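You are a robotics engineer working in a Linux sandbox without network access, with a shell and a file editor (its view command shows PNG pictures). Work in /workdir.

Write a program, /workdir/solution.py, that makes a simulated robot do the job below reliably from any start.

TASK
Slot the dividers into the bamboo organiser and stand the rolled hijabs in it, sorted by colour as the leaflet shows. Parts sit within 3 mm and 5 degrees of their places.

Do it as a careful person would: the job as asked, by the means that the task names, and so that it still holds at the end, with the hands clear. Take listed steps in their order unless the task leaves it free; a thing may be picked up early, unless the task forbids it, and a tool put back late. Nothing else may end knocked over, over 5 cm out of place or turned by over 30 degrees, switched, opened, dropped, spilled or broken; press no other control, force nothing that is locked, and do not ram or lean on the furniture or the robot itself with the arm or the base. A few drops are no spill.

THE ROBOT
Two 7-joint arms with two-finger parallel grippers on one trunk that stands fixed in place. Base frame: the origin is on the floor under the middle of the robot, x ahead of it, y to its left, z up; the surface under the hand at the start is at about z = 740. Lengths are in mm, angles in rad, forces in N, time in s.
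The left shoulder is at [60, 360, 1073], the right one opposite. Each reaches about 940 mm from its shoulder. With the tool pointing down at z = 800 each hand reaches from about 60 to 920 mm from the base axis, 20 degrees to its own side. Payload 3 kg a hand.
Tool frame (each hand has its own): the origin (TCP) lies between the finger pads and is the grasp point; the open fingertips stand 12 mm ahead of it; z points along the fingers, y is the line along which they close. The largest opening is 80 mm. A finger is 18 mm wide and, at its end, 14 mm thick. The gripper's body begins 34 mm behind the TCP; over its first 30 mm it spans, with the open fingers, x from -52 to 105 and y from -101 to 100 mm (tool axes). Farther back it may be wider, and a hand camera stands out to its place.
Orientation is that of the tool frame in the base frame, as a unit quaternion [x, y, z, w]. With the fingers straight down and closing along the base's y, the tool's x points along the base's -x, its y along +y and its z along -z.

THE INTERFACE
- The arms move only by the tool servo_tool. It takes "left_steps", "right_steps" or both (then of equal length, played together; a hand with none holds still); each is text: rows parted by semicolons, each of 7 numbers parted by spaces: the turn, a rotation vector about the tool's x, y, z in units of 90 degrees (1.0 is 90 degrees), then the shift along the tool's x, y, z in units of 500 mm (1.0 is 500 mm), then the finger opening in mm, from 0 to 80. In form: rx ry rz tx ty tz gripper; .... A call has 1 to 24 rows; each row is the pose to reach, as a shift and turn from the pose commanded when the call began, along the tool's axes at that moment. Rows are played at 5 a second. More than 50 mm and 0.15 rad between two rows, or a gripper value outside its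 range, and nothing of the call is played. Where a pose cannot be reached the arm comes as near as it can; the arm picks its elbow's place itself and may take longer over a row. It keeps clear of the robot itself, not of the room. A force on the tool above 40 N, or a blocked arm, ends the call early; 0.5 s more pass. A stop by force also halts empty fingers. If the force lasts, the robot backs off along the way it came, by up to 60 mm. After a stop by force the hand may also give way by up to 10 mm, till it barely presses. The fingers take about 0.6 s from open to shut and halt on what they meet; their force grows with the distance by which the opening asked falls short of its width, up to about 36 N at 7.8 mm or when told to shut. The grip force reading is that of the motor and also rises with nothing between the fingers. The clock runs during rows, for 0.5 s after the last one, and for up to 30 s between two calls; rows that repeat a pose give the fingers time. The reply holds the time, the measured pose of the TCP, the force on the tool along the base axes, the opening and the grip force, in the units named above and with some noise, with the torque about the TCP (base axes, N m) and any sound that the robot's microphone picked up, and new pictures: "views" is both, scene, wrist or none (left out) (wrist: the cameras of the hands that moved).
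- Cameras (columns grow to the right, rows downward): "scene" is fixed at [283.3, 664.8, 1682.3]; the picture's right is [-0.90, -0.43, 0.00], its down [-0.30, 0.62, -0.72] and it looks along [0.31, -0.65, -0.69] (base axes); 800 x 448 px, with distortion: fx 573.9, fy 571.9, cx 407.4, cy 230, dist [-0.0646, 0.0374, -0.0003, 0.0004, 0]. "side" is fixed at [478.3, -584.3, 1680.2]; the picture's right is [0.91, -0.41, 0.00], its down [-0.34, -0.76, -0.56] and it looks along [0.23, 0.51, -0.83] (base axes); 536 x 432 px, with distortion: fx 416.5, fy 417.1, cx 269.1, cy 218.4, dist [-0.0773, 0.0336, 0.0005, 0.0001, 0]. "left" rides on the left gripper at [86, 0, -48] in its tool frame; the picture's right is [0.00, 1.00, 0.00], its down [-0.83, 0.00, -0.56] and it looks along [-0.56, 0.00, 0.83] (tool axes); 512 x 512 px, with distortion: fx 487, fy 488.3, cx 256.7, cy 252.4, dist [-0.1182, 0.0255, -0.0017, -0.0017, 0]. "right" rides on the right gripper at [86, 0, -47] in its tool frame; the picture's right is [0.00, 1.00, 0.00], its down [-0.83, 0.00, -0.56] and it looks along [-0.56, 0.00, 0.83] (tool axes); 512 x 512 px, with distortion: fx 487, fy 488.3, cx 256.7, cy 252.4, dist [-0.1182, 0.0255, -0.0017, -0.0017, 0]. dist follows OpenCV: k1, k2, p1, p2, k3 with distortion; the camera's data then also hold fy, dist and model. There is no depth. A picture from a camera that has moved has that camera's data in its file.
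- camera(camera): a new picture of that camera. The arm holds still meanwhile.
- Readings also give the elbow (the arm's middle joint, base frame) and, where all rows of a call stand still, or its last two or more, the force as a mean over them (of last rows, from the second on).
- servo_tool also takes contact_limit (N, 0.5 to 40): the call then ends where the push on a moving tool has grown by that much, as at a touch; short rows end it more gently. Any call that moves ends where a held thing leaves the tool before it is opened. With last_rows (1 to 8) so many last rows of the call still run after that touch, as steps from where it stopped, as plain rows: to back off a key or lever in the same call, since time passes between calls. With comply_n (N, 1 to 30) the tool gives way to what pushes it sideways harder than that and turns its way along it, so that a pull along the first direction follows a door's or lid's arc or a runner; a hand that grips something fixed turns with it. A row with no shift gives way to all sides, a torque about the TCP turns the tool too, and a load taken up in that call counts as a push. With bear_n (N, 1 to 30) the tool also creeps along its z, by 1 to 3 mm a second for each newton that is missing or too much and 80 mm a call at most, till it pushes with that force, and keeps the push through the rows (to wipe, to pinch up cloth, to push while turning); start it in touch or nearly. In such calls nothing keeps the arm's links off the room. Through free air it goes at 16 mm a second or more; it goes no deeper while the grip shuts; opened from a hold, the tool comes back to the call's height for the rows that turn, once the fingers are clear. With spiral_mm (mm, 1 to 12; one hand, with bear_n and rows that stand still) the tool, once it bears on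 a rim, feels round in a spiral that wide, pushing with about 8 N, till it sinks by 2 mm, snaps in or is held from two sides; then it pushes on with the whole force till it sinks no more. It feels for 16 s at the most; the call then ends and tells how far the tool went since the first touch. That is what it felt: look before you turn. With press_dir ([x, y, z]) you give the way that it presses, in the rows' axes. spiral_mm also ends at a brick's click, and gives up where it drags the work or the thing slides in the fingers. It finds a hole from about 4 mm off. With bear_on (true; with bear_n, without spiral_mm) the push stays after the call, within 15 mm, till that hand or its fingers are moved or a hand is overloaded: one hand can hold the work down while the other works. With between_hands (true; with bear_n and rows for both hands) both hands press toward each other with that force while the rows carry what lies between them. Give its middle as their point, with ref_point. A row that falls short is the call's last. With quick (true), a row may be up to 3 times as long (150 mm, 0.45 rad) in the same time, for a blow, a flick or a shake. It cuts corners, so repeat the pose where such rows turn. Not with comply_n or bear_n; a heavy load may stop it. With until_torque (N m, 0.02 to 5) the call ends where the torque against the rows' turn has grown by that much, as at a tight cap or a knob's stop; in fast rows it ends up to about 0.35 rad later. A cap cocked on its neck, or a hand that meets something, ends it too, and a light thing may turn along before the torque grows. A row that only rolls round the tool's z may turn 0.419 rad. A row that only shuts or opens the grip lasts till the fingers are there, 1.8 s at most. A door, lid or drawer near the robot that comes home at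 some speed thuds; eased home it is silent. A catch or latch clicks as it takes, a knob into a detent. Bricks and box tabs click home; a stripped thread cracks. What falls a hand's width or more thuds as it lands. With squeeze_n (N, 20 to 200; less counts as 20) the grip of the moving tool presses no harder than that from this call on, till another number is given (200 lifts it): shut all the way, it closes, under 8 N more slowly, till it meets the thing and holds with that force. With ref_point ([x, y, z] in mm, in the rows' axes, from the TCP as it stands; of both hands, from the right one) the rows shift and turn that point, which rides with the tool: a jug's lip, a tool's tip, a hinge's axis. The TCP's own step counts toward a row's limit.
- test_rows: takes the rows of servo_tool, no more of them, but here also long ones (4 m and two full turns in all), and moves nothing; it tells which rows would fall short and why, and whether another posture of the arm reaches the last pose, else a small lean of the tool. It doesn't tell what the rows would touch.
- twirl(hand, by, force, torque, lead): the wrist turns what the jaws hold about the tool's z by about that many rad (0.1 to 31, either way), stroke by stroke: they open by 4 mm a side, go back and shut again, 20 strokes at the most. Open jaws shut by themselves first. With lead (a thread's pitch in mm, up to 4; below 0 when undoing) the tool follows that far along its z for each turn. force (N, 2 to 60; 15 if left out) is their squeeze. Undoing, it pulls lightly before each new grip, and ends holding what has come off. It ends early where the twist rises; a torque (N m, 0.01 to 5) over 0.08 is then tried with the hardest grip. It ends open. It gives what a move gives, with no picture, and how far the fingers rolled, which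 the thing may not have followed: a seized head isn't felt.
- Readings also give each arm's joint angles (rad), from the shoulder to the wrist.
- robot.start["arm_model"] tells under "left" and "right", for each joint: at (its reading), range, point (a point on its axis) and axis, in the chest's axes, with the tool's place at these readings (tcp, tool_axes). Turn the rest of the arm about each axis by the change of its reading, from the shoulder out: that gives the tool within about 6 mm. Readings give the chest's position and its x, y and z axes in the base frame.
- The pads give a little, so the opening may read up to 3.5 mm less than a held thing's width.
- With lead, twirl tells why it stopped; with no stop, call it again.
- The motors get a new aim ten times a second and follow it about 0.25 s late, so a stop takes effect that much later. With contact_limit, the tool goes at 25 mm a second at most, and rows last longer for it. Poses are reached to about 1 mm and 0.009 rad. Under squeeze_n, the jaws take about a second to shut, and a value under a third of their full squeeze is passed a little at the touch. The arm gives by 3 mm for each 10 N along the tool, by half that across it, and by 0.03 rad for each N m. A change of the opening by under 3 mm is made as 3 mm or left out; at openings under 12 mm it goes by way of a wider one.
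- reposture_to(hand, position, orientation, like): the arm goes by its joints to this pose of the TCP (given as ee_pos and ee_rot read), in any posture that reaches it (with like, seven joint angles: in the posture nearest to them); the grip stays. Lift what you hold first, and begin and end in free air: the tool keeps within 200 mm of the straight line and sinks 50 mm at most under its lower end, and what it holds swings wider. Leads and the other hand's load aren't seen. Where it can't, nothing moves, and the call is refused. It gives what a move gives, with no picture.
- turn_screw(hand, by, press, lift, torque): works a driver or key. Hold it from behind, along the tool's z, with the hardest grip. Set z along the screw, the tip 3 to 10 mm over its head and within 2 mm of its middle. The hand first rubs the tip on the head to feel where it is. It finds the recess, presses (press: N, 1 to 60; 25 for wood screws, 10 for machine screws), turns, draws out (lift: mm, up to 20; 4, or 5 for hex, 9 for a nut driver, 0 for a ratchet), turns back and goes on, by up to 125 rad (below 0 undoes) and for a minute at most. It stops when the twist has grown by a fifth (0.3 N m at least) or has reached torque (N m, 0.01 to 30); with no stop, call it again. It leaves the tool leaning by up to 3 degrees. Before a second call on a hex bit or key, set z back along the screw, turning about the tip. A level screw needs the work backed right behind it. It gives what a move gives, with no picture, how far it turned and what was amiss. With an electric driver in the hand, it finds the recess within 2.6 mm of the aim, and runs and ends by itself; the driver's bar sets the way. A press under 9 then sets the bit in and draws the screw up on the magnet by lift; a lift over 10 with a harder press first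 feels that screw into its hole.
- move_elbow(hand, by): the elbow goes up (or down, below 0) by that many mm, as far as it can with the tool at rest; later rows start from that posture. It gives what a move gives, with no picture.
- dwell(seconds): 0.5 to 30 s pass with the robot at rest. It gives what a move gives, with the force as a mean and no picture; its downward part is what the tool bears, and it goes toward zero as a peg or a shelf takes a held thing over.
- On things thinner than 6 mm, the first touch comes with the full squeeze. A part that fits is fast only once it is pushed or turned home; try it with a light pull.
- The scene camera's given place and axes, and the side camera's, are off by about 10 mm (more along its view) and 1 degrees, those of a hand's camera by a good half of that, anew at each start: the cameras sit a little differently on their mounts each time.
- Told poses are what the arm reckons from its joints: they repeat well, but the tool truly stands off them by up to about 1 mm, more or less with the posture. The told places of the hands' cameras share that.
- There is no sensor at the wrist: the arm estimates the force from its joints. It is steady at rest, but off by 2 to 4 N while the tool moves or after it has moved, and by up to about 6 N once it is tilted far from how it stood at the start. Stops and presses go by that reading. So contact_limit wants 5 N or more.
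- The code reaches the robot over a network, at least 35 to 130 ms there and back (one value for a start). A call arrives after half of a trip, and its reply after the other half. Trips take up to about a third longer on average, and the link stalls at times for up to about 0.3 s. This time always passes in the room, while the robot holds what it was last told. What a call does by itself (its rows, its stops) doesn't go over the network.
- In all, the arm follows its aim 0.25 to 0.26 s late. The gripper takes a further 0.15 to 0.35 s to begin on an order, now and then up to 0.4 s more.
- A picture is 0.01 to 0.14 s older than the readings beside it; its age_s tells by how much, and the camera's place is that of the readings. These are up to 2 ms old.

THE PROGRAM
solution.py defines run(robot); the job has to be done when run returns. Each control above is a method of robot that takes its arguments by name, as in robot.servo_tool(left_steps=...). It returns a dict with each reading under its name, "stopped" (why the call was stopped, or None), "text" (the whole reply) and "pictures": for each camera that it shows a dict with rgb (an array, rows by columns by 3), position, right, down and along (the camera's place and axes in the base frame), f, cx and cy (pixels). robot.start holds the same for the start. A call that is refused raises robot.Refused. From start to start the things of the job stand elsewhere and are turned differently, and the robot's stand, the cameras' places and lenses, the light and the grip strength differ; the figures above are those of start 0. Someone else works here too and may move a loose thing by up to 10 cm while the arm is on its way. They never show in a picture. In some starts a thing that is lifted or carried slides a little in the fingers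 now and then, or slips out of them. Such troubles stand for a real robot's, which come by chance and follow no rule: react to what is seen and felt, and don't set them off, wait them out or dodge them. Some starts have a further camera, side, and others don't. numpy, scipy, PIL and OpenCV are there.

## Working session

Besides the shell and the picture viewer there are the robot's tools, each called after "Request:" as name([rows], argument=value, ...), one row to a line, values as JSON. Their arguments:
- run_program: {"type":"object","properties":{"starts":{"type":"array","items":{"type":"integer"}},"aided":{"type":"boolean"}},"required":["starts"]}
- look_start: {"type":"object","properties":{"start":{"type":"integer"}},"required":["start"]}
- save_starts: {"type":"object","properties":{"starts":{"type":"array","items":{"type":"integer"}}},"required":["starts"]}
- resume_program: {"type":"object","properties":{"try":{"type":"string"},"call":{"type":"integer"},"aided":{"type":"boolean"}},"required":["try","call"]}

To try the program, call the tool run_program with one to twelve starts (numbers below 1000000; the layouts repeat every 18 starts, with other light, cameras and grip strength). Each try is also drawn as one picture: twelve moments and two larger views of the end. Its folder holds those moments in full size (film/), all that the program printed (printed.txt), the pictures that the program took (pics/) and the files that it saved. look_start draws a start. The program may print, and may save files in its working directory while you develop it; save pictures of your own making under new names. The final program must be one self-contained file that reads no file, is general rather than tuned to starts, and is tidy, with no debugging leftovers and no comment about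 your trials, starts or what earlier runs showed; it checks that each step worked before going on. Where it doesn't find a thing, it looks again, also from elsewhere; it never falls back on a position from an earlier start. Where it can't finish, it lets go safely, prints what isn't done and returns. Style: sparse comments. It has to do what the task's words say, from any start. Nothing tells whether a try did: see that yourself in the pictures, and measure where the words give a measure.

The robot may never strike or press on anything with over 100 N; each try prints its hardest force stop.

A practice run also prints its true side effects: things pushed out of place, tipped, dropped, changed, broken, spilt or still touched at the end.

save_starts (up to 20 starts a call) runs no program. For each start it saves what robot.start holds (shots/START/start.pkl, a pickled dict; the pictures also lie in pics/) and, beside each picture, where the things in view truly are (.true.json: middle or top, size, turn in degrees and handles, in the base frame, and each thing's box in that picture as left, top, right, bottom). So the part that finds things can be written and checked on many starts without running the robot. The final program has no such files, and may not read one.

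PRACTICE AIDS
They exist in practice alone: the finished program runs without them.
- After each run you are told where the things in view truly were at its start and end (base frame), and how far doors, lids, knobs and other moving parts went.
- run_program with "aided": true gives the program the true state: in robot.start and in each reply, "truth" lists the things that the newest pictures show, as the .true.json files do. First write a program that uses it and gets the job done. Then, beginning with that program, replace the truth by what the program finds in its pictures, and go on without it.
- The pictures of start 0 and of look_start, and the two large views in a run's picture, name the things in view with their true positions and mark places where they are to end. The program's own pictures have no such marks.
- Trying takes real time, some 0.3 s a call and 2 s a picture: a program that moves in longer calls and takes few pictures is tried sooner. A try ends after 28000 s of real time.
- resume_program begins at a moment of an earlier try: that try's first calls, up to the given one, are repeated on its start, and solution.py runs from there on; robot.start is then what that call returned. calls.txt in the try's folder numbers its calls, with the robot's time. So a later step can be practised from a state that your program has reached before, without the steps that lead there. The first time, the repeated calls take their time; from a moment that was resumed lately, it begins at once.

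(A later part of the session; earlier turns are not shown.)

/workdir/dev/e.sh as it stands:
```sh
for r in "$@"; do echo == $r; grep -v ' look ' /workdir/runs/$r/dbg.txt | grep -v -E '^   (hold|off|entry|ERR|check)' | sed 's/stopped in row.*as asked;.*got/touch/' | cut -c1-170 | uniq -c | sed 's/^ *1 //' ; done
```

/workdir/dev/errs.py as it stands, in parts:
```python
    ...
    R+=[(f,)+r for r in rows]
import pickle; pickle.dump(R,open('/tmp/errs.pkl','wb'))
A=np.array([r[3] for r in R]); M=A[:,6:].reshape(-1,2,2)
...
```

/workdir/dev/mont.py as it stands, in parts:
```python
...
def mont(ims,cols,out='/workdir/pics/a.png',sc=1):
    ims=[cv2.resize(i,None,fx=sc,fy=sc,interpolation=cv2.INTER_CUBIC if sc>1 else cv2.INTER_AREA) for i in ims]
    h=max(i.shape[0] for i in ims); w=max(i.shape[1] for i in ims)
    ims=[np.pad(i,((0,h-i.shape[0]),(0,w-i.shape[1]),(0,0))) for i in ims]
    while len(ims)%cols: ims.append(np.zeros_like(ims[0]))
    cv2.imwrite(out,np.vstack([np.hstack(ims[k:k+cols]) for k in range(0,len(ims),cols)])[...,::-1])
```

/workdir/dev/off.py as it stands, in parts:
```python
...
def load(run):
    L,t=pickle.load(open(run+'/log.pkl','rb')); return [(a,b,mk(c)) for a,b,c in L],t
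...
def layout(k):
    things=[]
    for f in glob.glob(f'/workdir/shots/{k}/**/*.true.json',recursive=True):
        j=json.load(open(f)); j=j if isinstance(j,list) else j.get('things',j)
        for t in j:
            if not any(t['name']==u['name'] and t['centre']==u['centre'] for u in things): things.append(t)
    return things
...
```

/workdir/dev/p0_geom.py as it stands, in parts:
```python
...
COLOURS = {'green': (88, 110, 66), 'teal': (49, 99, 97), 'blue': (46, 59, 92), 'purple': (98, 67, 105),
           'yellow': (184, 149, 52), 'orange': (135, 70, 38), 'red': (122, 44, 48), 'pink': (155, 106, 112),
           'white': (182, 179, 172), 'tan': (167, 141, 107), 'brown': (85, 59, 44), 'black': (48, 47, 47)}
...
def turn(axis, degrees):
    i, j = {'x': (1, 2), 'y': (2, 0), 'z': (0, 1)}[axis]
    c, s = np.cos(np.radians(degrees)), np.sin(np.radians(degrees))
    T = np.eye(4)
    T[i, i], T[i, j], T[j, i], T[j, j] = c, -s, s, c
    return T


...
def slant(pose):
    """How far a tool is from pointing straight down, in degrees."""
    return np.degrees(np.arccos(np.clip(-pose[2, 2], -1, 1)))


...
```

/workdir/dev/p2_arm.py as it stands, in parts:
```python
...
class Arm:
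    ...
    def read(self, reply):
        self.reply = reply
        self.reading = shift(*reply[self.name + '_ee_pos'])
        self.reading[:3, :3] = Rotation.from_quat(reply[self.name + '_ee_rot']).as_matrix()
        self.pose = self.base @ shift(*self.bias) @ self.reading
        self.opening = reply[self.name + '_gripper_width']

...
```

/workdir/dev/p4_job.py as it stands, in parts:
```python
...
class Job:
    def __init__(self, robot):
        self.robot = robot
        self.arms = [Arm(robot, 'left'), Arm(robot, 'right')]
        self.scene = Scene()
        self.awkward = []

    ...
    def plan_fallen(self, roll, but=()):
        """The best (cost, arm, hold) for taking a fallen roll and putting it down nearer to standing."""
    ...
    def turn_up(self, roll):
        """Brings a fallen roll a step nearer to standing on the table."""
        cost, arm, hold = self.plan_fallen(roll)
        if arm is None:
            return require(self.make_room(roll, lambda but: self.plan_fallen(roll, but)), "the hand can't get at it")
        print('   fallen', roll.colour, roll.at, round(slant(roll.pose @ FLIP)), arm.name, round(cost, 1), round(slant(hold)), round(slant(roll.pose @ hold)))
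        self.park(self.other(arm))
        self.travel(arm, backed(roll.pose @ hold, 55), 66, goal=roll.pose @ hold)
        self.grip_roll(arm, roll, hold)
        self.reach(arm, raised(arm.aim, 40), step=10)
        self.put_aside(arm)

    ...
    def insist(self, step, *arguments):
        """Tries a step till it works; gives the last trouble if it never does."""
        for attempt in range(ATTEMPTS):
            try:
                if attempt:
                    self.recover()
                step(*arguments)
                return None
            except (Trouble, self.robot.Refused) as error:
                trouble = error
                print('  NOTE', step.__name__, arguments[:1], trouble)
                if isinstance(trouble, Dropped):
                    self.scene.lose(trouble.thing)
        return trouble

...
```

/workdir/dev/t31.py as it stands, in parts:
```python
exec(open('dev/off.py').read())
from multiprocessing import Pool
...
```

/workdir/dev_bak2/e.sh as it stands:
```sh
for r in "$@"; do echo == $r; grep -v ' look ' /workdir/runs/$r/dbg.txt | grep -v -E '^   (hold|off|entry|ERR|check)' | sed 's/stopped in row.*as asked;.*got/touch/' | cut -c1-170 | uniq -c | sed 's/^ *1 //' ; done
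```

Request:
run_program(starts=[124,125,126,127,128,129,130,131,132,133,134,135], aided=true)

```text
start 124: the program ran to its end; ended at 661 s after 438 calls; force stops 0; side effects: none; picture: runs/025_start124/film.png
truly, at the start (base frame, mm): bamboo organiser middle [596.0, 34.0, 772.0], turned -91.0 degrees; long divider middle [765.0, 141.0, 775.0], turned -79.0 degrees; long divider middle [800.0, 148.0, 775.0], turned -79.0 degrees; short divider middle [742.0, -110.0, 775.0], turned -90.0 degrees; short divider middle [777.0, -110.0, 775.0], turned -90.0 degrees; short divider middle [812.0, -110.0, 775.0], turned -90.0 degrees; rolled hijab middle [612.0, -152.0, 786.0], turned 8.0 degrees; rolled hijab middle [531.0, 264.0, 786.0], turned -89.0 degrees; rolled hijab middle [607.0, -240.0, 786.0], turned -140.0 degrees; rolled hijab middle [459.0, 392.0, 786.0], turned 68.0 degrees; rolled hijab middle [687.0, 220.0, 786.0], turned 44.0 degrees; rolled hijab middle [417.0, -249.0, 786.0], turned 174.0 degrees; rolled hijab middle [725.0, 386.0, 786.0], turned -94.0 degrees; rolled hijab middle [713.0, -279.0, 786.0], turned -55.0 degrees; rolled hijab middle [416.0, -140.0, 786.0], turned 123.0 degrees; rolled hijab middle [366.0, 156.0, 786.0], turned 44.0 degrees
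truly, at the end (base frame, mm): bamboo organiser middle [596.0, 34.0, 772.0], turned -91.0 degrees; long divider middle [629.0, 34.0, 774.0], turned -91.0 degrees; long divider middle [565.0, 34.0, 774.0], turned -91.0 degrees; short divider middle [598.0, 98.0, 774.0], turned 179.0 degrees; short divider middle [597.0, 34.0, 774.0], turned 179.0 degrees; short divider middle [597.0, -30.0, 774.0], turned 179.0 degrees; rolled hijab middle [663.0, 129.0, 791.0], turned 97.0 degrees; rolled hijab middle [661.0, 65.0, 791.0], turned -105.0 degrees; rolled hijab middle [662.0, 1.0, 791.0], turned -126.0 degrees; rolled hijab middle [660.0, -62.0, 791.0], turned 37.0 degrees; rolled hijab middle [598.0, 131.0, 791.0], turned 58.0 degrees; rolled hijab middle [598.0, 66.0, 791.0], turned 173.0 degrees; rolled hijab middle [596.0, 2.0, 791.0], turned -125.0 degrees; rolled hijab middle [597.0, -63.0, 791.0], turned -70.0 degrees; rolled hijab middle [535.0, 132.0, 791.0], turned 122.0 degrees; rolled hijab middle [533.0, 68.0, 791.0], turned 58.0 degrees
  NOTE _dstand ('black',) it doesn't stand in the middle of its cell
  NOTE _dstand ('black',) it doesn't stand in the middle of its cell
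FINAL 10 1.8
END 661.2 654.1

start 125: the program ran to its end; ended at 585 s after 379 calls; force stops 0; side effects: none; picture: runs/025_start125/film.png
truly, at the start (base frame, mm): bamboo organiser middle [636.0, -70.0, 772.0], turned -90.0 degrees; long divider middle [822.0, 39.0, 775.0], turned -84.0 degrees; long divider middle [856.0, 43.0, 775.0], turned -84.0 degrees; short divider middle [792.0, -210.0, 775.0], turned -90.0 degrees; short divider middle [827.0, -210.0, 775.0], turned -90.0 degrees; short divider middle [862.0, -210.0, 775.0], turned -90.0 degrees; rolled hijab middle [640.0, -259.0, 786.0], turned -175.0 degrees; rolled hijab middle [507.0, 147.0, 786.0], turned 97.0 degrees; rolled hijab middle [661.0, -369.0, 786.0], turned -121.0 degrees; rolled hijab middle [631.0, 262.0, 786.0], turned -162.0 degrees; rolled hijab middle [750.0, 124.0, 786.0], turned 44.0 degrees; rolled hijab middle [491.0, -400.0, 786.0], turned -6.0 degrees; rolled hijab middle [746.0, 259.0, 786.0], turned 146.0 degrees; rolled hijab middle [822.0, -365.0, 786.0], turned -114.0 degrees; rolled hijab middle [522.0, -303.0, 786.0], turned 102.0 degrees; rolled hijab middle [493.0, 305.0, 786.0], turned -144.0 degrees
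truly, at the end (base frame, mm): bamboo organiser middle [636.0, -70.0, 772.0], turned -90.0 degrees; long divider middle [669.0, -69.0, 774.0], turned -90.0 degrees; long divider middle [605.0, -70.0, 774.0], turned -90.0 degrees; short divider middle [636.0, -5.0, 774.0], turned 180.0 degrees; short divider middle [637.0, -70.0, 774.0], turned 180.0 degrees; short divider middle [637.0, -134.0, 774.0], turned 180.0 degrees; rolled hijab middle [701.0, 27.0, 791.0], turned -175.0 degrees; rolled hijab middle [701.0, -37.0, 791.0], turned 96.0 degrees; rolled hijab middle [702.0, -102.0, 791.0], turned -105.0 degrees; rolled hijab middle [701.0, -166.0, 791.0], turned -163.0 degrees; rolled hijab middle [637.0, 27.0, 791.0], turned 74.0 degrees; rolled hijab middle [637.0, -38.0, 791.0], turned 9.0 degrees; rolled hijab middle [636.0, -102.0, 791.0], turned 101.0 degrees; rolled hijab middle [637.0, -166.0, 791.0], turned -84.0 degrees; rolled hijab middle [572.0, 27.0, 791.0], turned 116.0 degrees; rolled hijab middle [572.0, -37.0, 791.0], turned -159.0 degrees
FINAL 10 1.6
END 576.8 585.3

start 126: the program ran to its end; ended at 816 s after 511 calls; force stops 0; side effects: none; picture: runs/025_start126/film.png
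truly, at the start (base frame, mm): bamboo organiser middle [634.0, -79.0, 772.0], turned -91.0 degrees; long divider middle [820.0, 53.0, 775.0], turned -92.0 degrees; long divider middle [855.0, 52.0, 775.0], turned -92.0 degrees; short divider middle [792.0, -210.0, 775.0], turned -90.0 degrees; short divider middle [827.0, -210.0, 775.0], turned -90.0 degrees; short divider middle [862.0, -210.0, 775.0], turned -90.0 degrees; rolled hijab middle [657.0, -260.0, 786.0], turned 19.0 degrees; rolled hijab middle [458.0, 57.0, 786.0], turned 10.0 degrees; rolled hijab middle [675.0, -368.0, 786.0], turned -126.0 degrees; rolled hijab middle [627.0, 208.0, 786.0], turned 104.0 degrees; rolled hijab middle [754.0, 117.0, 786.0], turned 41.0 degrees; rolled hijab middle [586.0, -396.0, 786.0], turned 102.0 degrees; rolled hijab middle [731.0, 254.0, 786.0], turned -111.0 degrees; rolled hijab middle [863.0, -383.0, 786.0], turned -164.0 degrees; rolled hijab middle [434.0, -269.0, 786.0], turned -30.0 degrees; rolled hijab middle [469.0, 227.0, 786.0], turned 32.0 degrees
truly, at the end (base frame, mm): bamboo organiser middle [634.0, -78.0, 772.0], turned -91.0 degrees; long divider middle [667.0, -79.0, 774.0], turned -91.0 degrees; long divider middle [603.0, -78.0, 774.0], turned -91.0 degrees; short divider middle [636.0, -15.0, 774.0], turned 179.0 degrees; short divider middle [635.0, -78.0, 774.0], turned 179.0 degrees; short divider middle [634.0, -142.0, 774.0], turned 179.0 degrees; rolled hijab middle [701.0, 17.0, 791.0], turned 18.0 degrees; rolled hijab middle [700.0, -48.0, 791.0], turned 9.0 degrees; rolled hijab middle [699.0, -111.0, 791.0], turned -97.0 degrees; rolled hijab middle [697.0, -176.0, 791.0], turned -2.0 degrees; rolled hijab middle [637.0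, 18.0, 791.0], turned -35.0 degrees; rolled hijab middle [636.0, -46.0, 791.0], turned 130.0 degrees; rolled hijab middle [634.0, -110.0, 791.0], turned -127.0 degrees; rolled hijab middle [634.0, -175.0, 791.0], turned 134.0 degrees; rolled hijab middle [574.0, 20.0, 791.0], turned -16.0 degrees; rolled hijab middle [571.0, -44.0, 791.0], turned 30.0 degrees
  NOTE _dstand ('brown',) it slipped out of the fingers
  NOTE _dstand ('black',) it doesn't stand in the middle of its cell
  NOTE _dstand ('black',) it doesn't stand in the middle of its cell
FINAL 10 1.5
END 808.1 815.9

start 127: the program ran to its end; ended at 591 s after 393 calls; force stops 0; side effects: none; picture: runs/025_start127/film.png
truly, at the start (base frame, mm): bamboo organiser middle [595.0, -25.0, 772.0], turned -92.0 degrees; long divider middle [773.0, 88.0, 775.0], turned -92.0 degrees; long divider middle [808.0, 87.0, 775.0], turned -92.0 degrees; short divider middle [742.0, -160.0, 775.0], turned -90.0 degrees; short divider middle [777.0, -160.0, 775.0], turned -90.0 degrees; short divider middle [812.0, -160.0, 775.0], turned -90.0 degrees; rolled hijab middle [592.0, -209.0, 786.0], turned 0.0 degrees; rolled hijab middle [432.0, 81.0, 786.0], turned 95.0 degrees; rolled hijab middle [604.0, -285.0, 786.0], turned -144.0 degrees; rolled hijab middle [571.0, 267.0, 786.0], turned 145.0 degrees; rolled hijab middle [699.0, 242.0, 786.0], turned 113.0 degrees; rolled hijab middle [487.0, -327.0, 786.0], turned 57.0 degrees; rolled hijab middle [724.0, 326.0, 786.0], turned 170.0 degrees; rolled hijab middle [695.0, -306.0, 786.0], turned 103.0 degrees; rolled hijab middle [416.0, -181.0, 786.0], turned -144.0 degrees; rolled hijab middle [432.0, 201.0, 786.0], turned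 157.0 degrees
truly, at the end (base frame, mm): bamboo organiser middle [595.0, -25.0, 772.0], turned -92.0 degrees; long divider middle [628.0, -25.0, 774.0], turned -91.0 degrees; long divider middle [564.0, -23.0, 774.0], turned -92.0 degrees; short divider middle [597.0, 39.0, 774.0], turned 178.0 degrees; short divider middle [596.0, -25.0, 774.0], turned 178.0 degrees; short divider middle [594.0, -89.0, 774.0], turned 178.0 degrees; rolled hijab middle [662.0, 70.0, 791.0], turned -16.0 degrees; rolled hijab middle [660.0, 6.0, 791.0], turned 93.0 degrees; rolled hijab middle [660.0, -58.0, 791.0], turned -130.0 degrees; rolled hijab middle [657.0, -122.0, 791.0], turned 129.0 degrees; rolled hijab middle [599.0, 72.0, 791.0], turned 37.0 degrees; rolled hijab middle [596.0, 7.0, 791.0], turned 71.0 degrees; rolled hijab middle [594.0, -57.0, 791.0], turned 154.0 degrees; rolled hijab middle [594.0, -121.0, 791.0], turned 87.0 degrees; rolled hijab middle [534.0, 74.0, 791.0], turned -146.0 degrees; rolled hijab middle [532.0, 10.0, 791.0], turned 156.0 degrees
FINAL 10 1.6
END 581.6 590.7

start 128: the program ran to its end; ended at 618 s after 387 calls; force stops 0; side effects: none; picture: runs/025_start128/film.png
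truly, at the start (base frame, mm): bamboo organiser middle [574.0, -75.0, 772.0], turned -88.0 degrees; long divider middle [783.0, 59.0, 775.0], turned -89.0 degrees; long divider middle [818.0, 60.0, 775.0], turned -89.0 degrees; short divider middle [742.0, -210.0, 775.0], turned -90.0 degrees; short divider middle [777.0, -210.0, 775.0], turned -90.0 degrees; short divider middle [812.0, -210.0, 775.0], turned -90.0 degrees; rolled hijab middle [575.0, -278.0, 786.0], turned -133.0 degrees; rolled hijab middle [410.0, 74.0, 786.0], turned -175.0 degrees; rolled hijab middle [574.0, -422.0, 786.0], turned 85.0 degrees; rolled hijab middle [610.0, 231.0, 786.0], turned -176.0 degrees; rolled hijab middle [705.0, 163.0, 786.0], turned 56.0 degrees; rolled hijab middle [497.0, -395.0, 786.0], turned -79.0 degrees; rolled hijab middle [750.0, 249.0, 786.0], turned -85.0 degrees; rolled hijab middle [733.0, -358.0, 786.0], turned 59.0 degrees; rolled hijab middle [494.0, -302.0, 786.0], turned -5.0 degrees; rolled hijab middle [492.0, 157.0, 786.0], turned 140.0 degrees
truly, at the end (base frame, mm): bamboo organiser middle [574.0, -74.0, 772.0], turned -88.0 degrees; long divider middle [606.0, -73.0, 774.0], turned -88.0 degrees; long divider middle [543.0, -75.0, 774.0], turned -88.0 degrees; short divider middle [572.0, -10.0, 774.0], turned -178.0 degrees; short divider middle [575.0, -74.0, 774.0], turned -178.0 degrees; short divider middle [577.0, -138.0, 774.0], turned -178.0 degrees; rolled hijab middle [635.0, 25.0, 791.0], turned 154.0 degrees; rolled hijab middle [638.0, -39.0, 791.0], turned 142.0 degrees; rolled hijab middle [640.0, -104.0, 791.0], turned 117.0 degrees; rolled hijab middle [643.0, -168.0, 791.0], turned -159.0 degrees; rolled hijab middle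 [571.0, 22.0, 791.0], turned -2.0 degrees; rolled hijab middle [573.0, -41.0, 791.0], turned -76.0 degrees; rolled hijab middle [575.0, -107.0, 791.0], turned -97.0 degrees; rolled hijab middle [577.0, -170.0, 791.0], turned 122.0 degrees; rolled hijab middle [507.0, 20.0, 791.0], turned 12.0 degrees; rolled hijab middle [508.0, -45.0, 791.0], turned 142.0 degrees
FINAL 10 2.1
END 609.6 618.0

start 129: the program ran to its end; ended at 745 s after 494 calls; force stops 0; side effects: none; picture: runs/025_start129/film.png
truly, at the start (base frame, mm): bamboo organiser middle [632.0, 27.0, 772.0], turned -87.0 degrees; long divider middle [822.0, 209.0, 775.0], turned -88.0 degrees; long divider middle [857.0, 210.0, 775.0], turned -88.0 degrees; short divider middle [792.0, -110.0, 775.0], turned -90.0 degrees; short divider middle [827.0, -110.0, 775.0], turned -90.0 degrees; short divider middle [862.0, -110.0, 775.0], turned -90.0 degrees; rolled hijab middle [596.0, -154.0, 786.0], turned 0.0 degrees; rolled hijab middle [455.0, 148.0, 786.0], turned 15.0 degrees; rolled hijab middle [602.0, -274.0, 786.0], turned -117.0 degrees; rolled hijab middle [677.0, 312.0, 786.0], turned 171.0 degrees; rolled hijab middle [743.0, 218.0, 786.0], turned 54.0 degrees; rolled hijab middle [383.0, -266.0, 786.0], turned 154.0 degrees; rolled hijab middle [760.0, 347.0, 786.0], turned 48.0 degrees; rolled hijab middle [815.0, -277.0, 786.0], turned -159.0 degrees; rolled hijab middle [431.0, -152.0, 786.0], turned -41.0 degrees; rolled hijab middle [522.0, 325.0, 786.0], turned 130.0 degrees
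truly, at the end (base frame, mm): bamboo organiser middle [632.0, 27.0, 772.0], turned -87.0 degrees; long divider middle [665.0, 28.0, 774.0], turned -87.0 degrees; long divider middle [601.0, 25.0, 774.0], turned -87.0 degrees; short divider middle [631.0, 91.0, 774.0], turned -177.0 degrees; short divider middle [633.0, 26.0, 774.0], turned -177.0 degrees; short divider middle [636.0, -38.0, 774.0], turned 3.0 degrees; rolled hijab middle [692.0, 126.0, 791.0], turned 33.0 degrees; rolled hijab middle [697.0, 62.0, 791.0], turned 17.0 degrees; rolled hijab middle [700.0, -2.0, 791.0], turned -99.0 degrees; rolled hijab middle [702.0, -66.0, 791.0], turned 144.0 degrees; rolled hijab middle [628.0, 124.0, 791.0], turned 86.0 degrees; rolled hijab middle [632.0, 59.0, 791.0], turned -156.0 degrees; rolled hijab middle [635.0, -6.0, 791.0], turned 23.0 degrees; rolled hijab middle [638.0, -69.0, 791.0], turned -116.0 degrees; rolled hijab middle [565.0, 122.0, 791.0], turned -39.0 degrees; rolled hijab middle [568.0, 56.0, 791.0], turned 118.0 degrees
  NOTE _dstand ('pink',) it slipped out of the fingers
  NOTE _dstand ('brown',) it doesn't stand in the middle of its cell
  NOTE _dstand ('black',) it slipped out of the fingers
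FINAL 10 2.1
END 744.8 737.5

start 130: the program ran to its end; ended at 591 s after 391 calls; force stops 0; side effects: none; picture: runs/025_start130/film.png
truly, at the start (base frame, mm): bamboo organiser middle [580.0, 33.0, 772.0], turned -90.0 degrees; long divider middle [768.0, 140.0, 775.0], turned -96.0 degrees; long divider middle [803.0, 136.0, 775.0], turned -96.0 degrees; short divider middle [745.0, -128.0, 775.0], turned -92.0 degrees; short divider middle [780.0, -130.0, 775.0], turned -92.0 degrees; short divider middle [815.0, -131.0, 775.0], turned -92.0 degrees; rolled hijab middle [588.0, -156.0, 786.0], turned 18.0 degrees; rolled hijab middle [510.0, 227.0, 786.0], turned -94.0 degrees; rolled hijab middle [548.0, -240.0, 786.0], turned -169.0 degrees; rolled hijab middle [601.0, 338.0, 786.0], turned 171.0 degrees; rolled hijab middle [687.0, 220.0, 786.0], turned 44.0 degrees; rolled hijab middle [627.0, -252.0, 786.0], turned 11.0 degrees; rolled hijab middle [690.0, 310.0, 786.0], turned -125.0 degrees; rolled hijab middle [697.0, -356.0, 786.0], turned -140.0 degrees; rolled hijab middle [392.0, -121.0, 786.0], turned 93.0 degrees; rolled hijab middle [435.0, 249.0, 786.0], turned 147.0 degrees
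truly, at the end (base frame, mm): bamboo organiser middle [580.0, 33.0, 772.0], turned -90.0 degrees; long divider middle [614.0, 33.0, 774.0], turned -90.0 degrees; long divider middle [550.0, 33.0, 774.0], turned -90.0 degrees; short divider middle [582.0, 97.0, 774.0], turned 180.0 degrees; short divider middle [581.0, 32.0, 774.0], turned 180.0 degrees; short divider middle [582.0, -31.0, 774.0], turned 180.0 degrees; rolled hijab middle [647.0, 128.0, 791.0], turned 18.0 degrees; rolled hijab middle [645.0, 65.0, 791.0], turned -94.0 degrees; rolled hijab middle [646.0, 1.0, 791.0], turned -154.0 degrees; rolled hijab middle [646.0, -64.0, 791.0], turned 155.0 degrees; rolled hijab middle [582.0, 129.0, 791.0], turned -47.0 degrees; rolled hijab middle [583.0, 65.0, 791.0], turned -5.0 degrees; rolled hijab middle [581.0, 1.0, 791.0], turned -170.0 degrees; rolled hijab middle [581.0, -64.0, 791.0], turned -110.0 degrees; rolled hijab middle [518.0, 129.0, 791.0], turned 79.0 degrees; rolled hijab middle [517.0, 64.0, 791.0], turned 131.0 degrees
FINAL 10 1.8
END 591.0 583.8

start 131: the program ran to its end; ended at 792 s after 494 calls; force stops 0; side effects: none; picture: runs/025_start131/film.png
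truly, at the start (base frame, mm): bamboo organiser middle [650.0, 26.0, 772.0], turned -90.0 degrees; long divider middle [809.0, 149.0, 775.0], turned -86.0 degrees; long divider middle [844.0, 151.0, 775.0], turned -86.0 degrees; short divider middle [792.0, -110.0, 775.0], turned -90.0 degrees; short divider middle [827.0, -110.0, 775.0], turned -90.0 degrees; short divider middle [862.0, -110.0, 775.0], turned -90.0 degrees; rolled hijab middle [657.0, -160.0, 786.0], turned 19.0 degrees; rolled hijab middle [459.0, 93.0, 786.0], turned -112.0 degrees; rolled hijab middle [650.0, -238.0, 786.0], turned -156.0 degrees; rolled hijab middle [659.0, 318.0, 786.0], turned 174.0 degrees; rolled hijab middle [740.0, 218.0, 786.0], turned 46.0 degrees; rolled hijab middle [528.0, -299.0, 786.0], turned -6.0 degrees; rolled hijab middle [786.0, 322.0, 786.0], turned -99.0 degrees; rolled hijab middle [802.0, -260.0, 786.0], turned -147.0 degrees; rolled hijab middle [485.0, -83.0, 786.0], turned 46.0 degrees; rolled hijab middle [413.0, 172.0, 786.0], turned -97.0 degrees
truly, at the end (base frame, mm): bamboo organiser middle [650.0, 26.0, 772.0], turned -90.0 degrees; long divider middle [683.0, 26.0, 774.0], turned -90.0 degrees; long divider middle [619.0, 26.0, 774.0], turned -90.0 degrees; short divider middle [651.0, 89.0, 774.0], turned -180.0 degrees; short divider middle [651.0, 26.0, 774.0], turned -180.0 degrees; short divider middle [652.0, -38.0, 774.0], turned -180.0 degrees; rolled hijab middle [714.0, 123.0, 791.0], turned 95.0 degrees; rolled hijab middle [715.0, 58.0, 791.0], turned -97.0 degrees; rolled hijab middle [716.0, -6.0, 791.0], turned -114.0 degrees; rolled hijab middle [717.0, -72.0, 791.0], turned 130.0 degrees; rolled hijab middle [651.0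, 123.0, 791.0], turned 61.0 degrees; rolled hijab middle [652.0, 59.0, 791.0], turned 10.0 degrees; rolled hijab middle [652.0, -7.0, 791.0], turned -114.0 degrees; rolled hijab middle [653.0, -70.0, 791.0], turned -131.0 degrees; rolled hijab middle [587.0, 122.0, 791.0], turned 91.0 degrees; rolled hijab middle [587.0, 58.0, 791.0], turned -97.0 degrees
  NOTE _dstand ('red',) it slipped out of the fingers
  NOTE _dstand ('black',) it doesn't stand in the middle of its cell
  NOTE _dstand ('black',) it doesn't stand in the middle of its cell
FINAL 10 2.8
END 791.5 782.4

start 132: the program ran to its end; ended at 614 s after 399 calls; force stops 0; side effects: none; picture: runs/025_start132/film.png
truly, at the start (base frame, mm): bamboo organiser middle [586.0, -20.0, 772.0], turned -90.0 degrees; long divider middle [780.0, 81.0, 775.0], turned -89.0 degrees; long divider middle [815.0, 82.0, 775.0], turned -89.0 degrees; short divider middle [748.0, -163.0, 775.0], turned -90.0 degrees; short divider middle [783.0, -163.0, 775.0], turned -90.0 degrees; short divider middle [818.0, -163.0, 775.0], turned -90.0 degrees; rolled hijab middle [579.0, -205.0, 786.0], turned -122.0 degrees; rolled hijab middle [405.0, 95.0, 786.0], turned -63.0 degrees; rolled hijab middle [612.0, -337.0, 786.0], turned -132.0 degrees; rolled hijab middle [503.0, 191.0, 786.0], turned -7.0 degrees; rolled hijab middle [701.0, 189.0, 786.0], turned 38.0 degrees; rolled hijab middle [484.0, -262.0, 786.0], turned -5.0 degrees; rolled hijab middle [651.0, 289.0, 786.0], turned -122.0 degrees; rolled hijab middle [719.0, -319.0, 786.0], turned -134.0 degrees; rolled hijab middle [387.0, -200.0, 786.0], turned -117.0 degrees; rolled hijab middle [393.0, 215.0, 786.0], turned 80.0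 degrees
truly, at the end (base frame, mm): bamboo organiser middle [586.0, -20.0, 772.0], turned -90.0 degrees; long divider middle [619.0, -20.0, 774.0], turned -90.0 degrees; long divider middle [555.0, -20.0, 774.0], turned -90.0 degrees; short divider middle [587.0, 44.0, 774.0], turned 180.0 degrees; short divider middle [587.0, -20.0, 774.0], turned 180.0 degrees; short divider middle [587.0, -84.0, 774.0], turned 180.0 degrees; rolled hijab middle [652.0, 77.0, 791.0], turned -138.0 degrees; rolled hijab middle [651.0, 13.0, 791.0], turned -48.0 degrees; rolled hijab middle [652.0, -51.0, 791.0], turned -99.0 degrees; rolled hijab middle [651.0, -116.0, 791.0], turned -7.0 degrees; rolled hijab middle [587.0, 77.0, 791.0], turned 38.0 degrees; rolled hijab middle [588.0, 12.0, 791.0], turned 25.0 degrees; rolled hijab middle [587.0, -51.0, 791.0], turned -93.0 degrees; rolled hijab middle [587.0, -116.0, 791.0], turned -149.0 degrees; rolled hijab middle [523.0, 77.0, 791.0], turned -118.0 degrees; rolled hijab middle [522.0, 13.0, 791.0], turned 80.0 degrees
  NOTE _dstand ('blue',) it slipped out of the fingers
FINAL 10 1.9
END 606.3 614.2

start 133: the program ran to its end; ended at 599 s after 386 calls; force stops 0; side effects: none; picture: runs/025_start133/film.png
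truly, at the start (base frame, mm): bamboo organiser middle [553.0, -100.0, 772.0], turned 6.0 degrees; long divider middle [762.0, 73.0, 775.0], turned -87.0 degrees; long divider middle [797.0, 75.0, 775.0], turned -87.0 degrees; short divider middle [737.0, -262.0, 775.0], turned -86.0 degrees; short divider middle [772.0, -259.0, 775.0], turned -86.0 degrees; short divider middle [807.0, -256.0, 775.0], turned -86.0 degrees; rolled hijab middle [530.0, -325.0, 786.0], turned -56.0 degrees; rolled hijab middle [395.0, 77.0, 786.0], turned -85.0 degrees; rolled hijab middle [579.0, -446.0, 786.0], turned -34.0 degrees; rolled hijab middle [613.0, 163.0, 786.0], turned -179.0 degrees; rolled hijab middle [687.0, 70.0, 786.0], turned 44.0 degrees; rolled hijab middle [478.0, -450.0, 786.0], turned -70.0 degrees; rolled hijab middle [699.0, 177.0, 786.0], turned -93.0 degrees; rolled hijab middle [740.0, -450.0, 786.0], turned -42.0 degrees; rolled hijab middle [378.0, -325.0, 786.0], turned -106.0 degrees; rolled hijab middle [522.0, 169.0, 786.0], turned 123.0 degrees
truly, at the end (base frame, mm): bamboo organiser middle [553.0, -100.0, 772.0], turned 6.0 degrees; long divider middle [549.0, -68.0, 774.0], turned -174.0 degrees; long divider middle [556.0, -131.0, 774.0], turned 6.0 degrees; short divider middle [489.0, -106.0, 774.0], turned -84.0 degrees; short divider middle [553.0, -100.0, 774.0], turned -84.0 degrees; short divider middle [616.0, -92.0, 774.0], turned -84.0 degrees; rolled hijab middle [450.0, -46.0, 791.0], turned -35.0 degrees; rolled hijab middle [513.0, -38.0, 791.0], turned -64.0 degrees; rolled hijab middle [577.0, -32.0, 791.0], turned -28.0 degrees; rolled hijab middle [641.0, -25.0, 791.0], turned 173.0 degrees; rolled hijab middle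 [456.0, -109.0, 791.0], turned 80.0 degrees; rolled hijab middle [521.0, -102.0, 791.0], turned -19.0 degrees; rolled hijab middle [583.0, -96.0, 791.0], turned -101.0 degrees; rolled hijab middle [649.0, -89.0, 791.0], turned -5.0 degrees; rolled hijab middle [463.0, -173.0, 791.0], turned -54.0 degrees; rolled hijab middle [527.0, -167.0, 791.0], turned 144.0 degrees
FINAL 10 1.8
END 592.4 599.4

start 134: the program ran to its end; ended at 604 s after 393 calls; force stops 0; side effects: none; picture: runs/025_start134/film.png
truly, at the start (base frame, mm): bamboo organiser middle [555.0, 27.0, 772.0], turned 179.0 degrees; long divider middle [819.0, 157.0, 775.0], turned -97.0 degrees; long divider middle [854.0, 153.0, 775.0], turned -97.0 degrees; short divider middle [792.0, -110.0, 775.0], turned -90.0 degrees; short divider middle [827.0, -110.0, 775.0], turned -90.0 degrees; short divider middle [862.0, -110.0, 775.0], turned -90.0 degrees; rolled hijab middle [661.0, -161.0, 786.0], turned 8.0 degrees; rolled hijab middle [585.0, 203.0, 786.0], turned -89.0 degrees; rolled hijab middle [611.0, -261.0, 786.0], turned -127.0 degrees; rolled hijab middle [570.0, 329.0, 786.0], turned -6.0 degrees; rolled hijab middle [745.0, 190.0, 786.0], turned 50.0 degrees; rolled hijab middle [478.0, -261.0, 786.0], turned -58.0 degrees; rolled hijab middle [748.0, 355.0, 786.0], turned 76.0 degrees; rolled hijab middle [816.0, -273.0, 786.0], turned -48.0 degrees; rolled hijab middle [585.0, -166.0, 786.0], turned -83.0 degrees; rolled hijab middle [471.0, 215.0, 786.0], turned -172.0 degrees
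truly, at the end (base frame, mm): bamboo organiser middle [555.0, 27.0, 772.0], turned 179.0 degrees; long divider middle [555.0, -6.0, 774.0], turned -1.0 degrees; long divider middle [555.0, 59.0, 774.0], turned -1.0 degrees; short divider middle [619.0, 26.0, 774.0], turned -91.0 degrees; short divider middle [555.0, 26.0, 774.0], turned -91.0 degrees; short divider middle [491.0, 27.0, 774.0], turned -91.0 degrees; rolled hijab middle [650.0, -39.0, 791.0], turned 22.0 degrees; rolled hijab middle [586.0, -38.0, 791.0], turned -90.0 degrees; rolled hijab middle [521.0, -38.0, 791.0], turned -144.0 degrees; rolled hijab middle [458.0, -36.0, 791.0], turned -52.0 degrees; rolled hijab middle [650.0, 26.0, 791.0], turned 49.0 degrees; rolled hijab middle [586.0, 26.0, 791.0], turned -43.0 degrees; rolled hijab middle [522.0, 28.0, 791.0], turned 45.0 degrees; rolled hijab middle [459.0, 29.0, 791.0], turned -4.0 degrees; rolled hijab middle [652.0, 90.0, 791.0], turned -99.0 degrees; rolled hijab middle [588.0, 90.0, 791.0], turned -173.0 degrees
FINAL 10 1.9
END 603.7 596.0

start 135: the program ran to its end; ended at 602 s after 386 calls; force stops 0; side effects: none; picture: runs/025_start135/film.png
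truly, at the start (base frame, mm): bamboo organiser middle [649.0, 34.0, 772.0], turned -90.0 degrees; long divider middle [821.0, 136.0, 775.0], turned -89.0 degrees; long divider middle [856.0, 136.0, 775.0], turned -89.0 degrees; short divider middle [792.0, -110.0, 775.0], turned -90.0 degrees; short divider middle [827.0, -110.0, 775.0], turned -90.0 degrees; short divider middle [862.0, -110.0, 775.0], turned -90.0 degrees; rolled hijab middle [642.0, -160.0, 786.0], turned -163.0 degrees; rolled hijab middle [425.0, 199.0, 786.0], turned 82.0 degrees; rolled hijab middle [647.0, -241.0, 786.0], turned -155.0 degrees; rolled hijab middle [524.0, 291.0, 786.0], turned 58.0 degrees; rolled hijab middle [737.0, 222.0, 786.0], turned 51.0 degrees; rolled hijab middle [530.0, -237.0, 786.0], turned -141.0 degrees; rolled hijab middle [796.0, 321.0, 786.0], turned 169.0 degrees; rolled hijab middle [799.0, -256.0, 786.0], turned -126.0 degrees; rolled hijab middle [437.0, -64.0, 786.0], turned 8.0 degrees; rolled hijab middle [618.0, 387.0, 786.0], turned 46.0 degrees
truly, at the end (base frame, mm): bamboo organiser middle [649.0, 34.0, 772.0], turned -90.0 degrees; long divider middle [682.0, 34.0, 774.0], turned -90.0 degrees; long divider middle [618.0, 34.0, 774.0], turned -90.0 degrees; short divider middle [650.0, 98.0, 774.0], turned -180.0 degrees; short divider middle [649.0, 34.0, 774.0], turned -180.0 degrees; short divider middle [650.0, -30.0, 774.0], turned -180.0 degrees; rolled hijab middle [712.0, 130.0, 791.0], turned -163.0 degrees; rolled hijab middle [714.0, 67.0, 791.0], turned 37.0 degrees; rolled hijab middle [715.0, 2.0, 791.0], turned -140.0 degrees; rolled hijab middle [714.0, -61.0, 791.0], turned 13.0 degrees; rolled hijab middle [649.0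, 131.0, 791.0], turned 67.0 degrees; rolled hijab middle [650.0, 65.0, 791.0], turned -126.0 degrees; rolled hijab middle [649.0, 2.0, 791.0], turned 155.0 degrees; rolled hijab middle [650.0, -63.0, 791.0], turned -81.0 degrees; rolled hijab middle [585.0, 130.0, 791.0], turned -7.0 degrees; rolled hijab middle [585.0, 66.0, 791.0], turned 16.0 degrees
FINAL 10 1.7
END 601.7 594.2
```

```bash
cd /workdir && python3 dev/errs.py 025 2>/dev/null | tail -15; for k in 124 126 131; do echo == $k; grep -E "ERR black|NOTE|check black" runs/025_start$k/dbg.txt | cut -c1-100; done; grep -E "ERR purple|check purple" runs/025_start131/dbg.txt; cat runs/025_*/dbg.txt | grep -E '!!' | cut -c1-110 | sed 's/stopped in row.*//' | awk '{print $4,$5}' | sort | uniq -c
```

```text
seen-pred in tool frame [0.22 0.07] [0.67 0.59]
left 74 tool [ 0.56 -0.04] [0.61 0.56] tray [-0.33 -0.39] [0.55 0.66]
right 79 tool [-0.09  0.17] [0.56 0.61] tray [-0.1  -0.17] [0.61 0.55]
green 12 seen [-0.15  0.11] [0.37 0.64] true-seen [-0.27 -0.32] [0.33 0.52]
teal 12 seen [-0.46  0.24] [0.48 0.57] true-seen [ 0.14 -0.1 ] [0.55 0.49]
blue 12 seen [-0.1   0.67] [0.61 0.55] true-seen [-0.01  0.16] [0.64 0.47]
purple 12 seen [0.37 0.2 ] [0.51 0.52] true-seen [-0.2  0. ] [0.62 0.47]
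yellow 12 seen [-0.61  0.04] [0.56 0.42] true-seen [-0.03 -0.1 ] [0.28 0.37]
orange 13 seen [-0.19  0.19] [0.79 0.45] true-seen [0.1  0.19] [0.33 0.5 ]
red 13 seen [-0.42 -0.5 ] [0.77 0.49] true-seen [0.38 0.07] [0.43 0.45]
pink 12 seen [ 0.23 -0.22] [0.46 0.73] true-seen [0.17 0.4 ] [0.31 0.57]
white 12 seen [-0.71 -0.02] [0.59 0.48] true-seen [-0.02 -0.11] [0.51 0.59]
tan 12 seen [-0.59 -0.51] [0.54 0.42] true-seen [ 0.12 -0.1 ] [0.39 0.43]
brown 13 seen [-0.24 -0.7 ] [0.75 0.44] true-seen [nan nan] [nan nan]
black 18 seen [ 0.43 -1.42] [0.94 0.7 ] true-seen [nan nan] [nan nan]
== 124
   ERR black left 0.86 -0.92 0.93 -3.04 nan nan -0.71 -0.71 -0.71 0.71
  NOTE _dstand ('black',) it doesn't stand in the middle of its cell
   ERR black right 1.11 -0.67 2.25 -1.16 nan nan 0.71 -0.71 -0.71 -0.71
  NOTE _dstand ('black',) it doesn't stand in the middle of its cell
   ERR black right 0.96 0.57 1.41 -0.23 nan nan 0.71 -0.71 -0.71 -0.71
   check black 1.4414259686967992
== 126
  NOTE slot (True,) it has been moved
  NOTE _dstand ('yellow',) it has been moved
  NOTE _dstand ('yellow',) it slipped out of the fingers
  NOTE _dstand ('orange',) it doesn't stand in the middle of its cell
  NOTE _dstand ('brown',) it slipped out of the fingers
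   ERR black left -0.12 -0.35 -1.04 -2.42 nan nan -0.71 -0.71 -0.71 0.71
  NOTE _dstand ('black',) it doesn't stand in the middle of its cell
   ERR black right 0.61 -0.83 1.56 -1.62 nan nan 0.71 -0.71 -0.71 -0.71
  NOTE _dstand ('black',) it doesn't stand in the middle of its cell
   ERR black right 0.26 0.58 0.29 -0.48 nan nan 0.71 -0.71 -0.71 -0.71
   check black 0.09306487771080377
== 131
  NOTE _dstand ('blue',) it slipped out of the fingers
  NOTE _dstand ('red',) it slipped out of the fingers
   ERR black left 1.03 -0.14 1.0 -2.15 nan nan -0.71 -0.71 -0.71 0.71
  NOTE _dstand ('black',) it doesn't stand in the middle of its cell
   ERR black right 0.53 -0.48 1.3 -1.98 nan nan 0.71 -0.7 -0.7 -0.71
  NOTE _dstand ('black',) it doesn't stand in the middle of its cell
   ERR black right 0.31 0.29 0.01 -1.1 nan nan 0.71 -0.71 -0.71 -0.71
   check black 0.6212837672583942
   ERR purple left 0.25 0.03 1.62 1.12 2.52 1.23 -0.71 -0.71 -0.71 0.71
   check purple 1.4581405530429434
      1 right lay
```

```bash
cd /workdir && python3 dev/errs.py 024 025 >/dev/null 2>&1; cat > dev/t32.py <<'E'
exec(open('dev/off.py').read())
R=pickle.load(open('/tmp/errs.pkl','rb'))
yaw={k:[t for t in layout(k) if 'organ' in t['name']][0]['yaw'] for k in range(18)}
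rows=[]
for f,c,arm,v in R:
    k=int(f.split('/')[-2][-3:]); T=turn('z',yaw[k%18])[:2,:2]; M=T@v[6:].reshape(2,2); e=T@(v[2:4]-v[:2])
    rows.append((f,c,arm,M,e))
groups=sorted({(r[0],r[2]) for r in rows}); cols=list(COLOURS)
for axis in (1,0):
    A=[];b=[]
    for f,c,arm,M,e in rows:
        a=np.zeros(len(groups)+24); a[groups.index((f,arm))]=1; j=len(groups)+2*cols.index(c); a[j:j+2]=M[:,axis]; A.append(a); b.append(e@M[:,axis])
    A=np.array(A); reg=np.diag([.5]*len(groups)+[.7]*24)
    x=np.linalg.lstsq(np.vstack([A,reg]),np.r_[b,np.zeros(len(reg))],rcond=None)[0]
    print('tool axis',axis,'resid',np.std(A@x-b).round(2),'group mean/std',[(a,np.mean(g).round(2),np.std(g).round(2)) for a in ('left','right') for g in [[x[i] for i,q in enumerate(groups) if q[1]==a]]])
    print(*['%s %s'%(c,x[len(groups)+2*i:len(groups)+2*i+2]) for i,c in enumerate(cols)])
E
python3 dev/t32.py
```

```text
tool axis 1 resid 0.41 group mean/std [('left', np.float64(0.15), np.float64(0.37)), ('right', np.float64(-0.06), np.float64(0.41))]
green [-0.59 -0.3 ] teal [-0.35  0.2 ] blue [0.02 0.29] purple [-0.02 -0.42] yellow [ 0.03 -0.39] orange [0.15 0.49] red [ 0.04 -0.24] pink [-0.5  0.1] white [-0.08  0.12] tan [-0.3   0.14] brown [0.19 0.67] black [-0.75 -0.31]
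tool axis 0 resid 0.41 group mean/std [('left', np.float64(0.2), np.float64(0.21)), ('right', np.float64(-0.0), np.float64(0.36))]
green [0.14 0.12] teal [-0.42 -0.16] blue [0.28 0.51] purple [-0.14 -0.34] yellow [-0.58 -0.15] orange [0.47 0.3 ] red [-0.46  0.16] pink [0.21 0.03] white [-0.08  0.49] tan [-0.47  0.04] brown [-0.01 -0.06] black [-1.19  0.37]
```

```bash
cd /workdir && sh dev/e.sh 025_start126 | grep -v "placed" | head -24; grep -n -B3 "slot (True,) it has been moved" runs/025_start126/dbg.txt | cut -c1-80; cat runs/02[345]_*/dbg.txt | grep "   hover" | awk '{print $3}' | sort -n | head -12 | tr '\n' ' '; echo; cat runs/02[345]_*/dbg.txt | grep "   hold" | awk '{print $2}' | sort -n | head -12 | tr '\n' ' '; echo;  cat runs/02[345]_*/dbg.txt | grep -c "entry failed"
```

```text
== 025_start126
   hover left 0.85 104 0.0 -9
   seated 0.85 213 [0.  0.3 0.4 0.  0.2 0. ]
  NOTE slot (True,) it has been moved
   hover left 0.77 113 48.0 -12
   seated 0.87 236 [0.  0.4 0.1 0.  0.3 0.1]
   hover right 0.91 68 0.0 0
   seated 0.98 122 [0.  0.3 0.4 0.  0.1 0.1]
   hover right 0.91 68 0.0 0
   seated 0.96 124 [0.  0.  0.1 0.  0.1 0.1]
   hover right 0.93 68 0.0 -9
   seated 0.98 124 [0.  0.3 0.2 0.  0.  0. ]
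  NOTE _dstand ('yellow',) it has been moved
  NOTE _dstand ('yellow',) it slipped out of the fingers
  NOTE _dstand ('orange',) it doesn't stand in the middle of its cell
  NOTE _dstand ('brown',) it slipped out of the fingers
  NOTE _dstand ('black',) it doesn't stand in the middle of its cell
  NOTE _dstand ('black',) it doesn't stand in the middle of its cell
FINAL 10 1.5
33-   seated 0.85 213 [0.  0.3 0.4 0.  0.2 0. ]
34-  #27 look left call 69 view [ 0.4  0.9  0.1  1.  -0.   1.3  0.4]
35-  #28 look left call 71 fetch_roll [ 0.2  0.8  0.2  1.4 -0.2  1.  -0.6]
36:  NOTE slot (True,) it has been moved
0.46 0.52 0.62 0.62 0.63 0.63 0.63 0.64 0.64 0.65 0.65 0.65 
0.71 0.77 0.79 0.8 0.81 0.81 0.81 0.82 0.83 0.83 0.83 0.83 
0
```

```bash
cd /workdir && cat > dev/t33.py <<'E'
exec(open('dev/off.py').read())
print({t['name'] for k in range(18) for t in layout(k)})
ims=[pickle.load(open(f'shots/{k}/start.pkl','rb'))['pictures']['scene']['rgb'][40:400,60:700] for k in (0,4,7,8,14,16)]
mont(ims,3,sc=.8)
E
python3 dev/t33.py
```

```text
{'bamboo organiser', 'short divider', 'long divider', 'rolled hijab'}
```

View /workdir/pics/a.png

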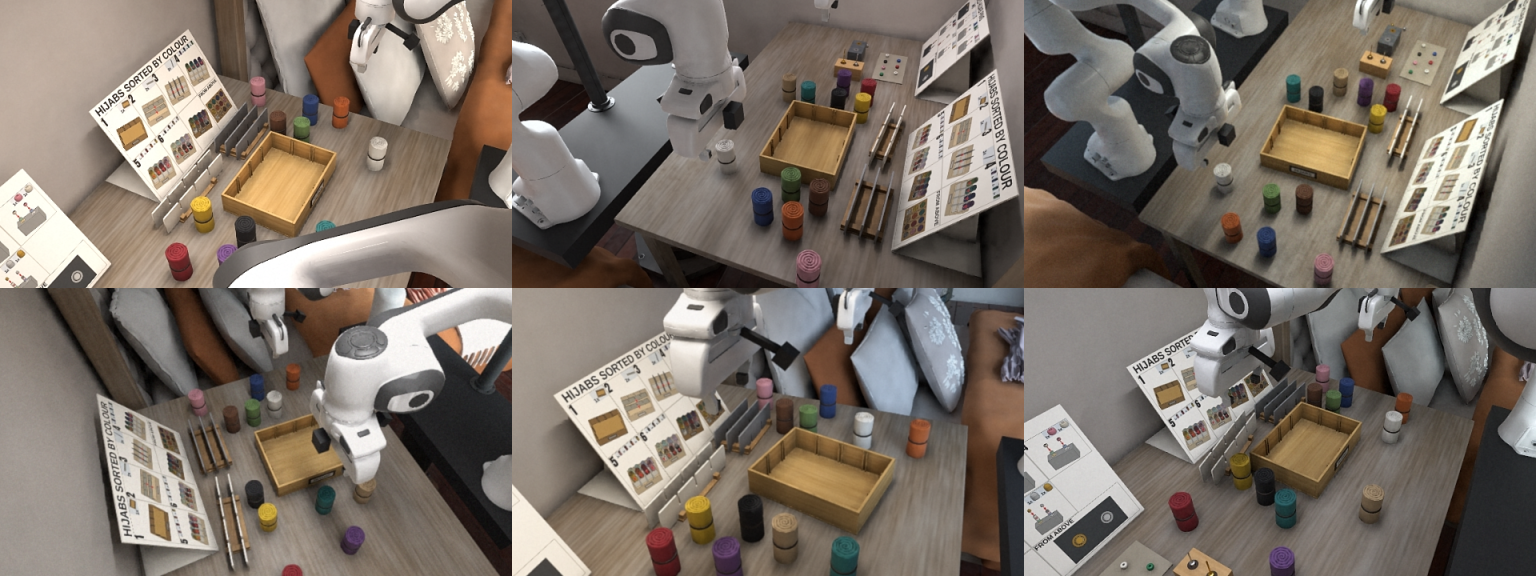

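```bash
cd /workdir && python3 - <<'E'
p='dev/p4_job.py'; s=open(p).read()
s=s.replace("        cost, arm, hold = self.plan_fallen(roll)\n","        _, arm, hold = self.plan_fallen(roll)\n").replace("arm.name, round(cost, 1), round(slant(hold))","arm.name, round(_, 1), round(slant(hold))")
s=s.replace("""            except (Trouble, self.robot.Refused) as error:
                trouble = error
                print('  NOTE', step.__name__, arguments[:1], trouble)
""","""            except Exception as error:
                trouble = error
                print('  NOTE', step.__name__, arguments[:1], trouble, '' if isinstance(error, Trouble) else traceback.format_exc())
""")
s=s.replace("        self.robot = robot\n        self.arms = [","        self.arms = [")
open(p,'w').write(s)
E
cat > mk.sh <<'E'
cd /workdir/dev
if [ -z "$1" ]; then cat p0_geom.py p1_vision.py p1b_fallen.py p2_arm.py p3_scene.py p4_job.py | grep -v "^ *print('  " > ../solution.py
else cat p0_geom.py p1_vision.py p1b_fallen.py p2_arm.py p3_scene.py p4_job.py $1 > ../solution.py; fi
python3 -m py_compile ../solution.py && wc -l ../solution.py
E
sh mk.sh; grep -n "print(\|self.robot\|open(" solution.py; awk 'length>120{print FILENAME": "FNR": "length}' solution.py; python3 -m pyflakes solution.py 2>&1 | head; grep -n "#" solution.py
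python3 - <<'E'
import ast,re,collections
src=open('/workdir/solution.py').read(); t=ast.parse(src)
words=collections.Counter(re.findall(r'[A-Za-z_]\w*',src))
for n in ast.walk(t):
    if isinstance(n,(ast.FunctionDef,ast.ClassDef)) and words[n.name]<2: print('unused def',n.name)
    if isinstance(n,ast.FunctionDef):
        st={x.id for x in ast.walk(n) if isinstance(x,ast.Name) and isinstance(x.ctx,ast.Store)}|{a.arg for a in n.args.args}
        ld={x.id for x in ast.walk(n) if isinstance(x,ast.Name) and isinstance(x.ctx,ast.Load)}
        u=st-ld-{'_','self'}
        if u: print('unused in',n.name,u)
st={x.attr for x in ast.walk(t) if isinstance(x,ast.Attribute) and isinstance(x.ctx,ast.Store)}
ld={x.attr for x in ast.walk(t) if isinstance(x,ast.Attribute) and isinstance(x.ctx,ast.Load)}
print('attrs',st-ld); print([w for w in words if w.isupper() and words[w]<2 and len(w)>2])
E
```

```text
1896 ../solution.py
882:        self.robot, self.name = robot, name
909:        return self.robot.camera(camera=self.name)['pictures'][self.name]
970:            self.read(self.robot.servo_tool(**{self.name + '_steps': self.rows(batch)}, **options))
1014:            self.read(self.robot.move_elbow(hand=self.name, by=200))
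1888:                print('Not done: %s (%s).' % (', '.join(left[0] for left in steps[done:]), trouble))
1892:            print('Not done: taking the hands away (%s).' % trouble)
solution.py: 327: 121
python3.13: No module named pyflakes
23:# The leaflet's plan, from the back row to the row by the label, each from left to right.
32:# ---------------------------------------------------------------- geometry
148:# ---------------------------------------------------------------- pictures
245:# ---------------------------------------------------------------- the things
331:# ---------------------------------------------------------------- fitting edges
434:# ---------------------------------------------------------------- finding things
635:# ---------------------------------------------------------------- things that have fallen
828:# ---------------------------------------------------------------- the arms
1051:# ---------------------------------------------------------------- what is known of the table
1184:# ---------------------------------------------------------------- the job
1240:    # moving about
1304:    # finding things
1474:    # dividers
1685:    # rolls
1827:    # the whole
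unused in scan_lines {'ys'}
unused in plain_face {'hz'}
unused def run
unused in edges {'eye'}
unused in find {'place'}
attrs set()
['BORDER_REPLICATE', 'WARP_INVERSE_MAP']
```

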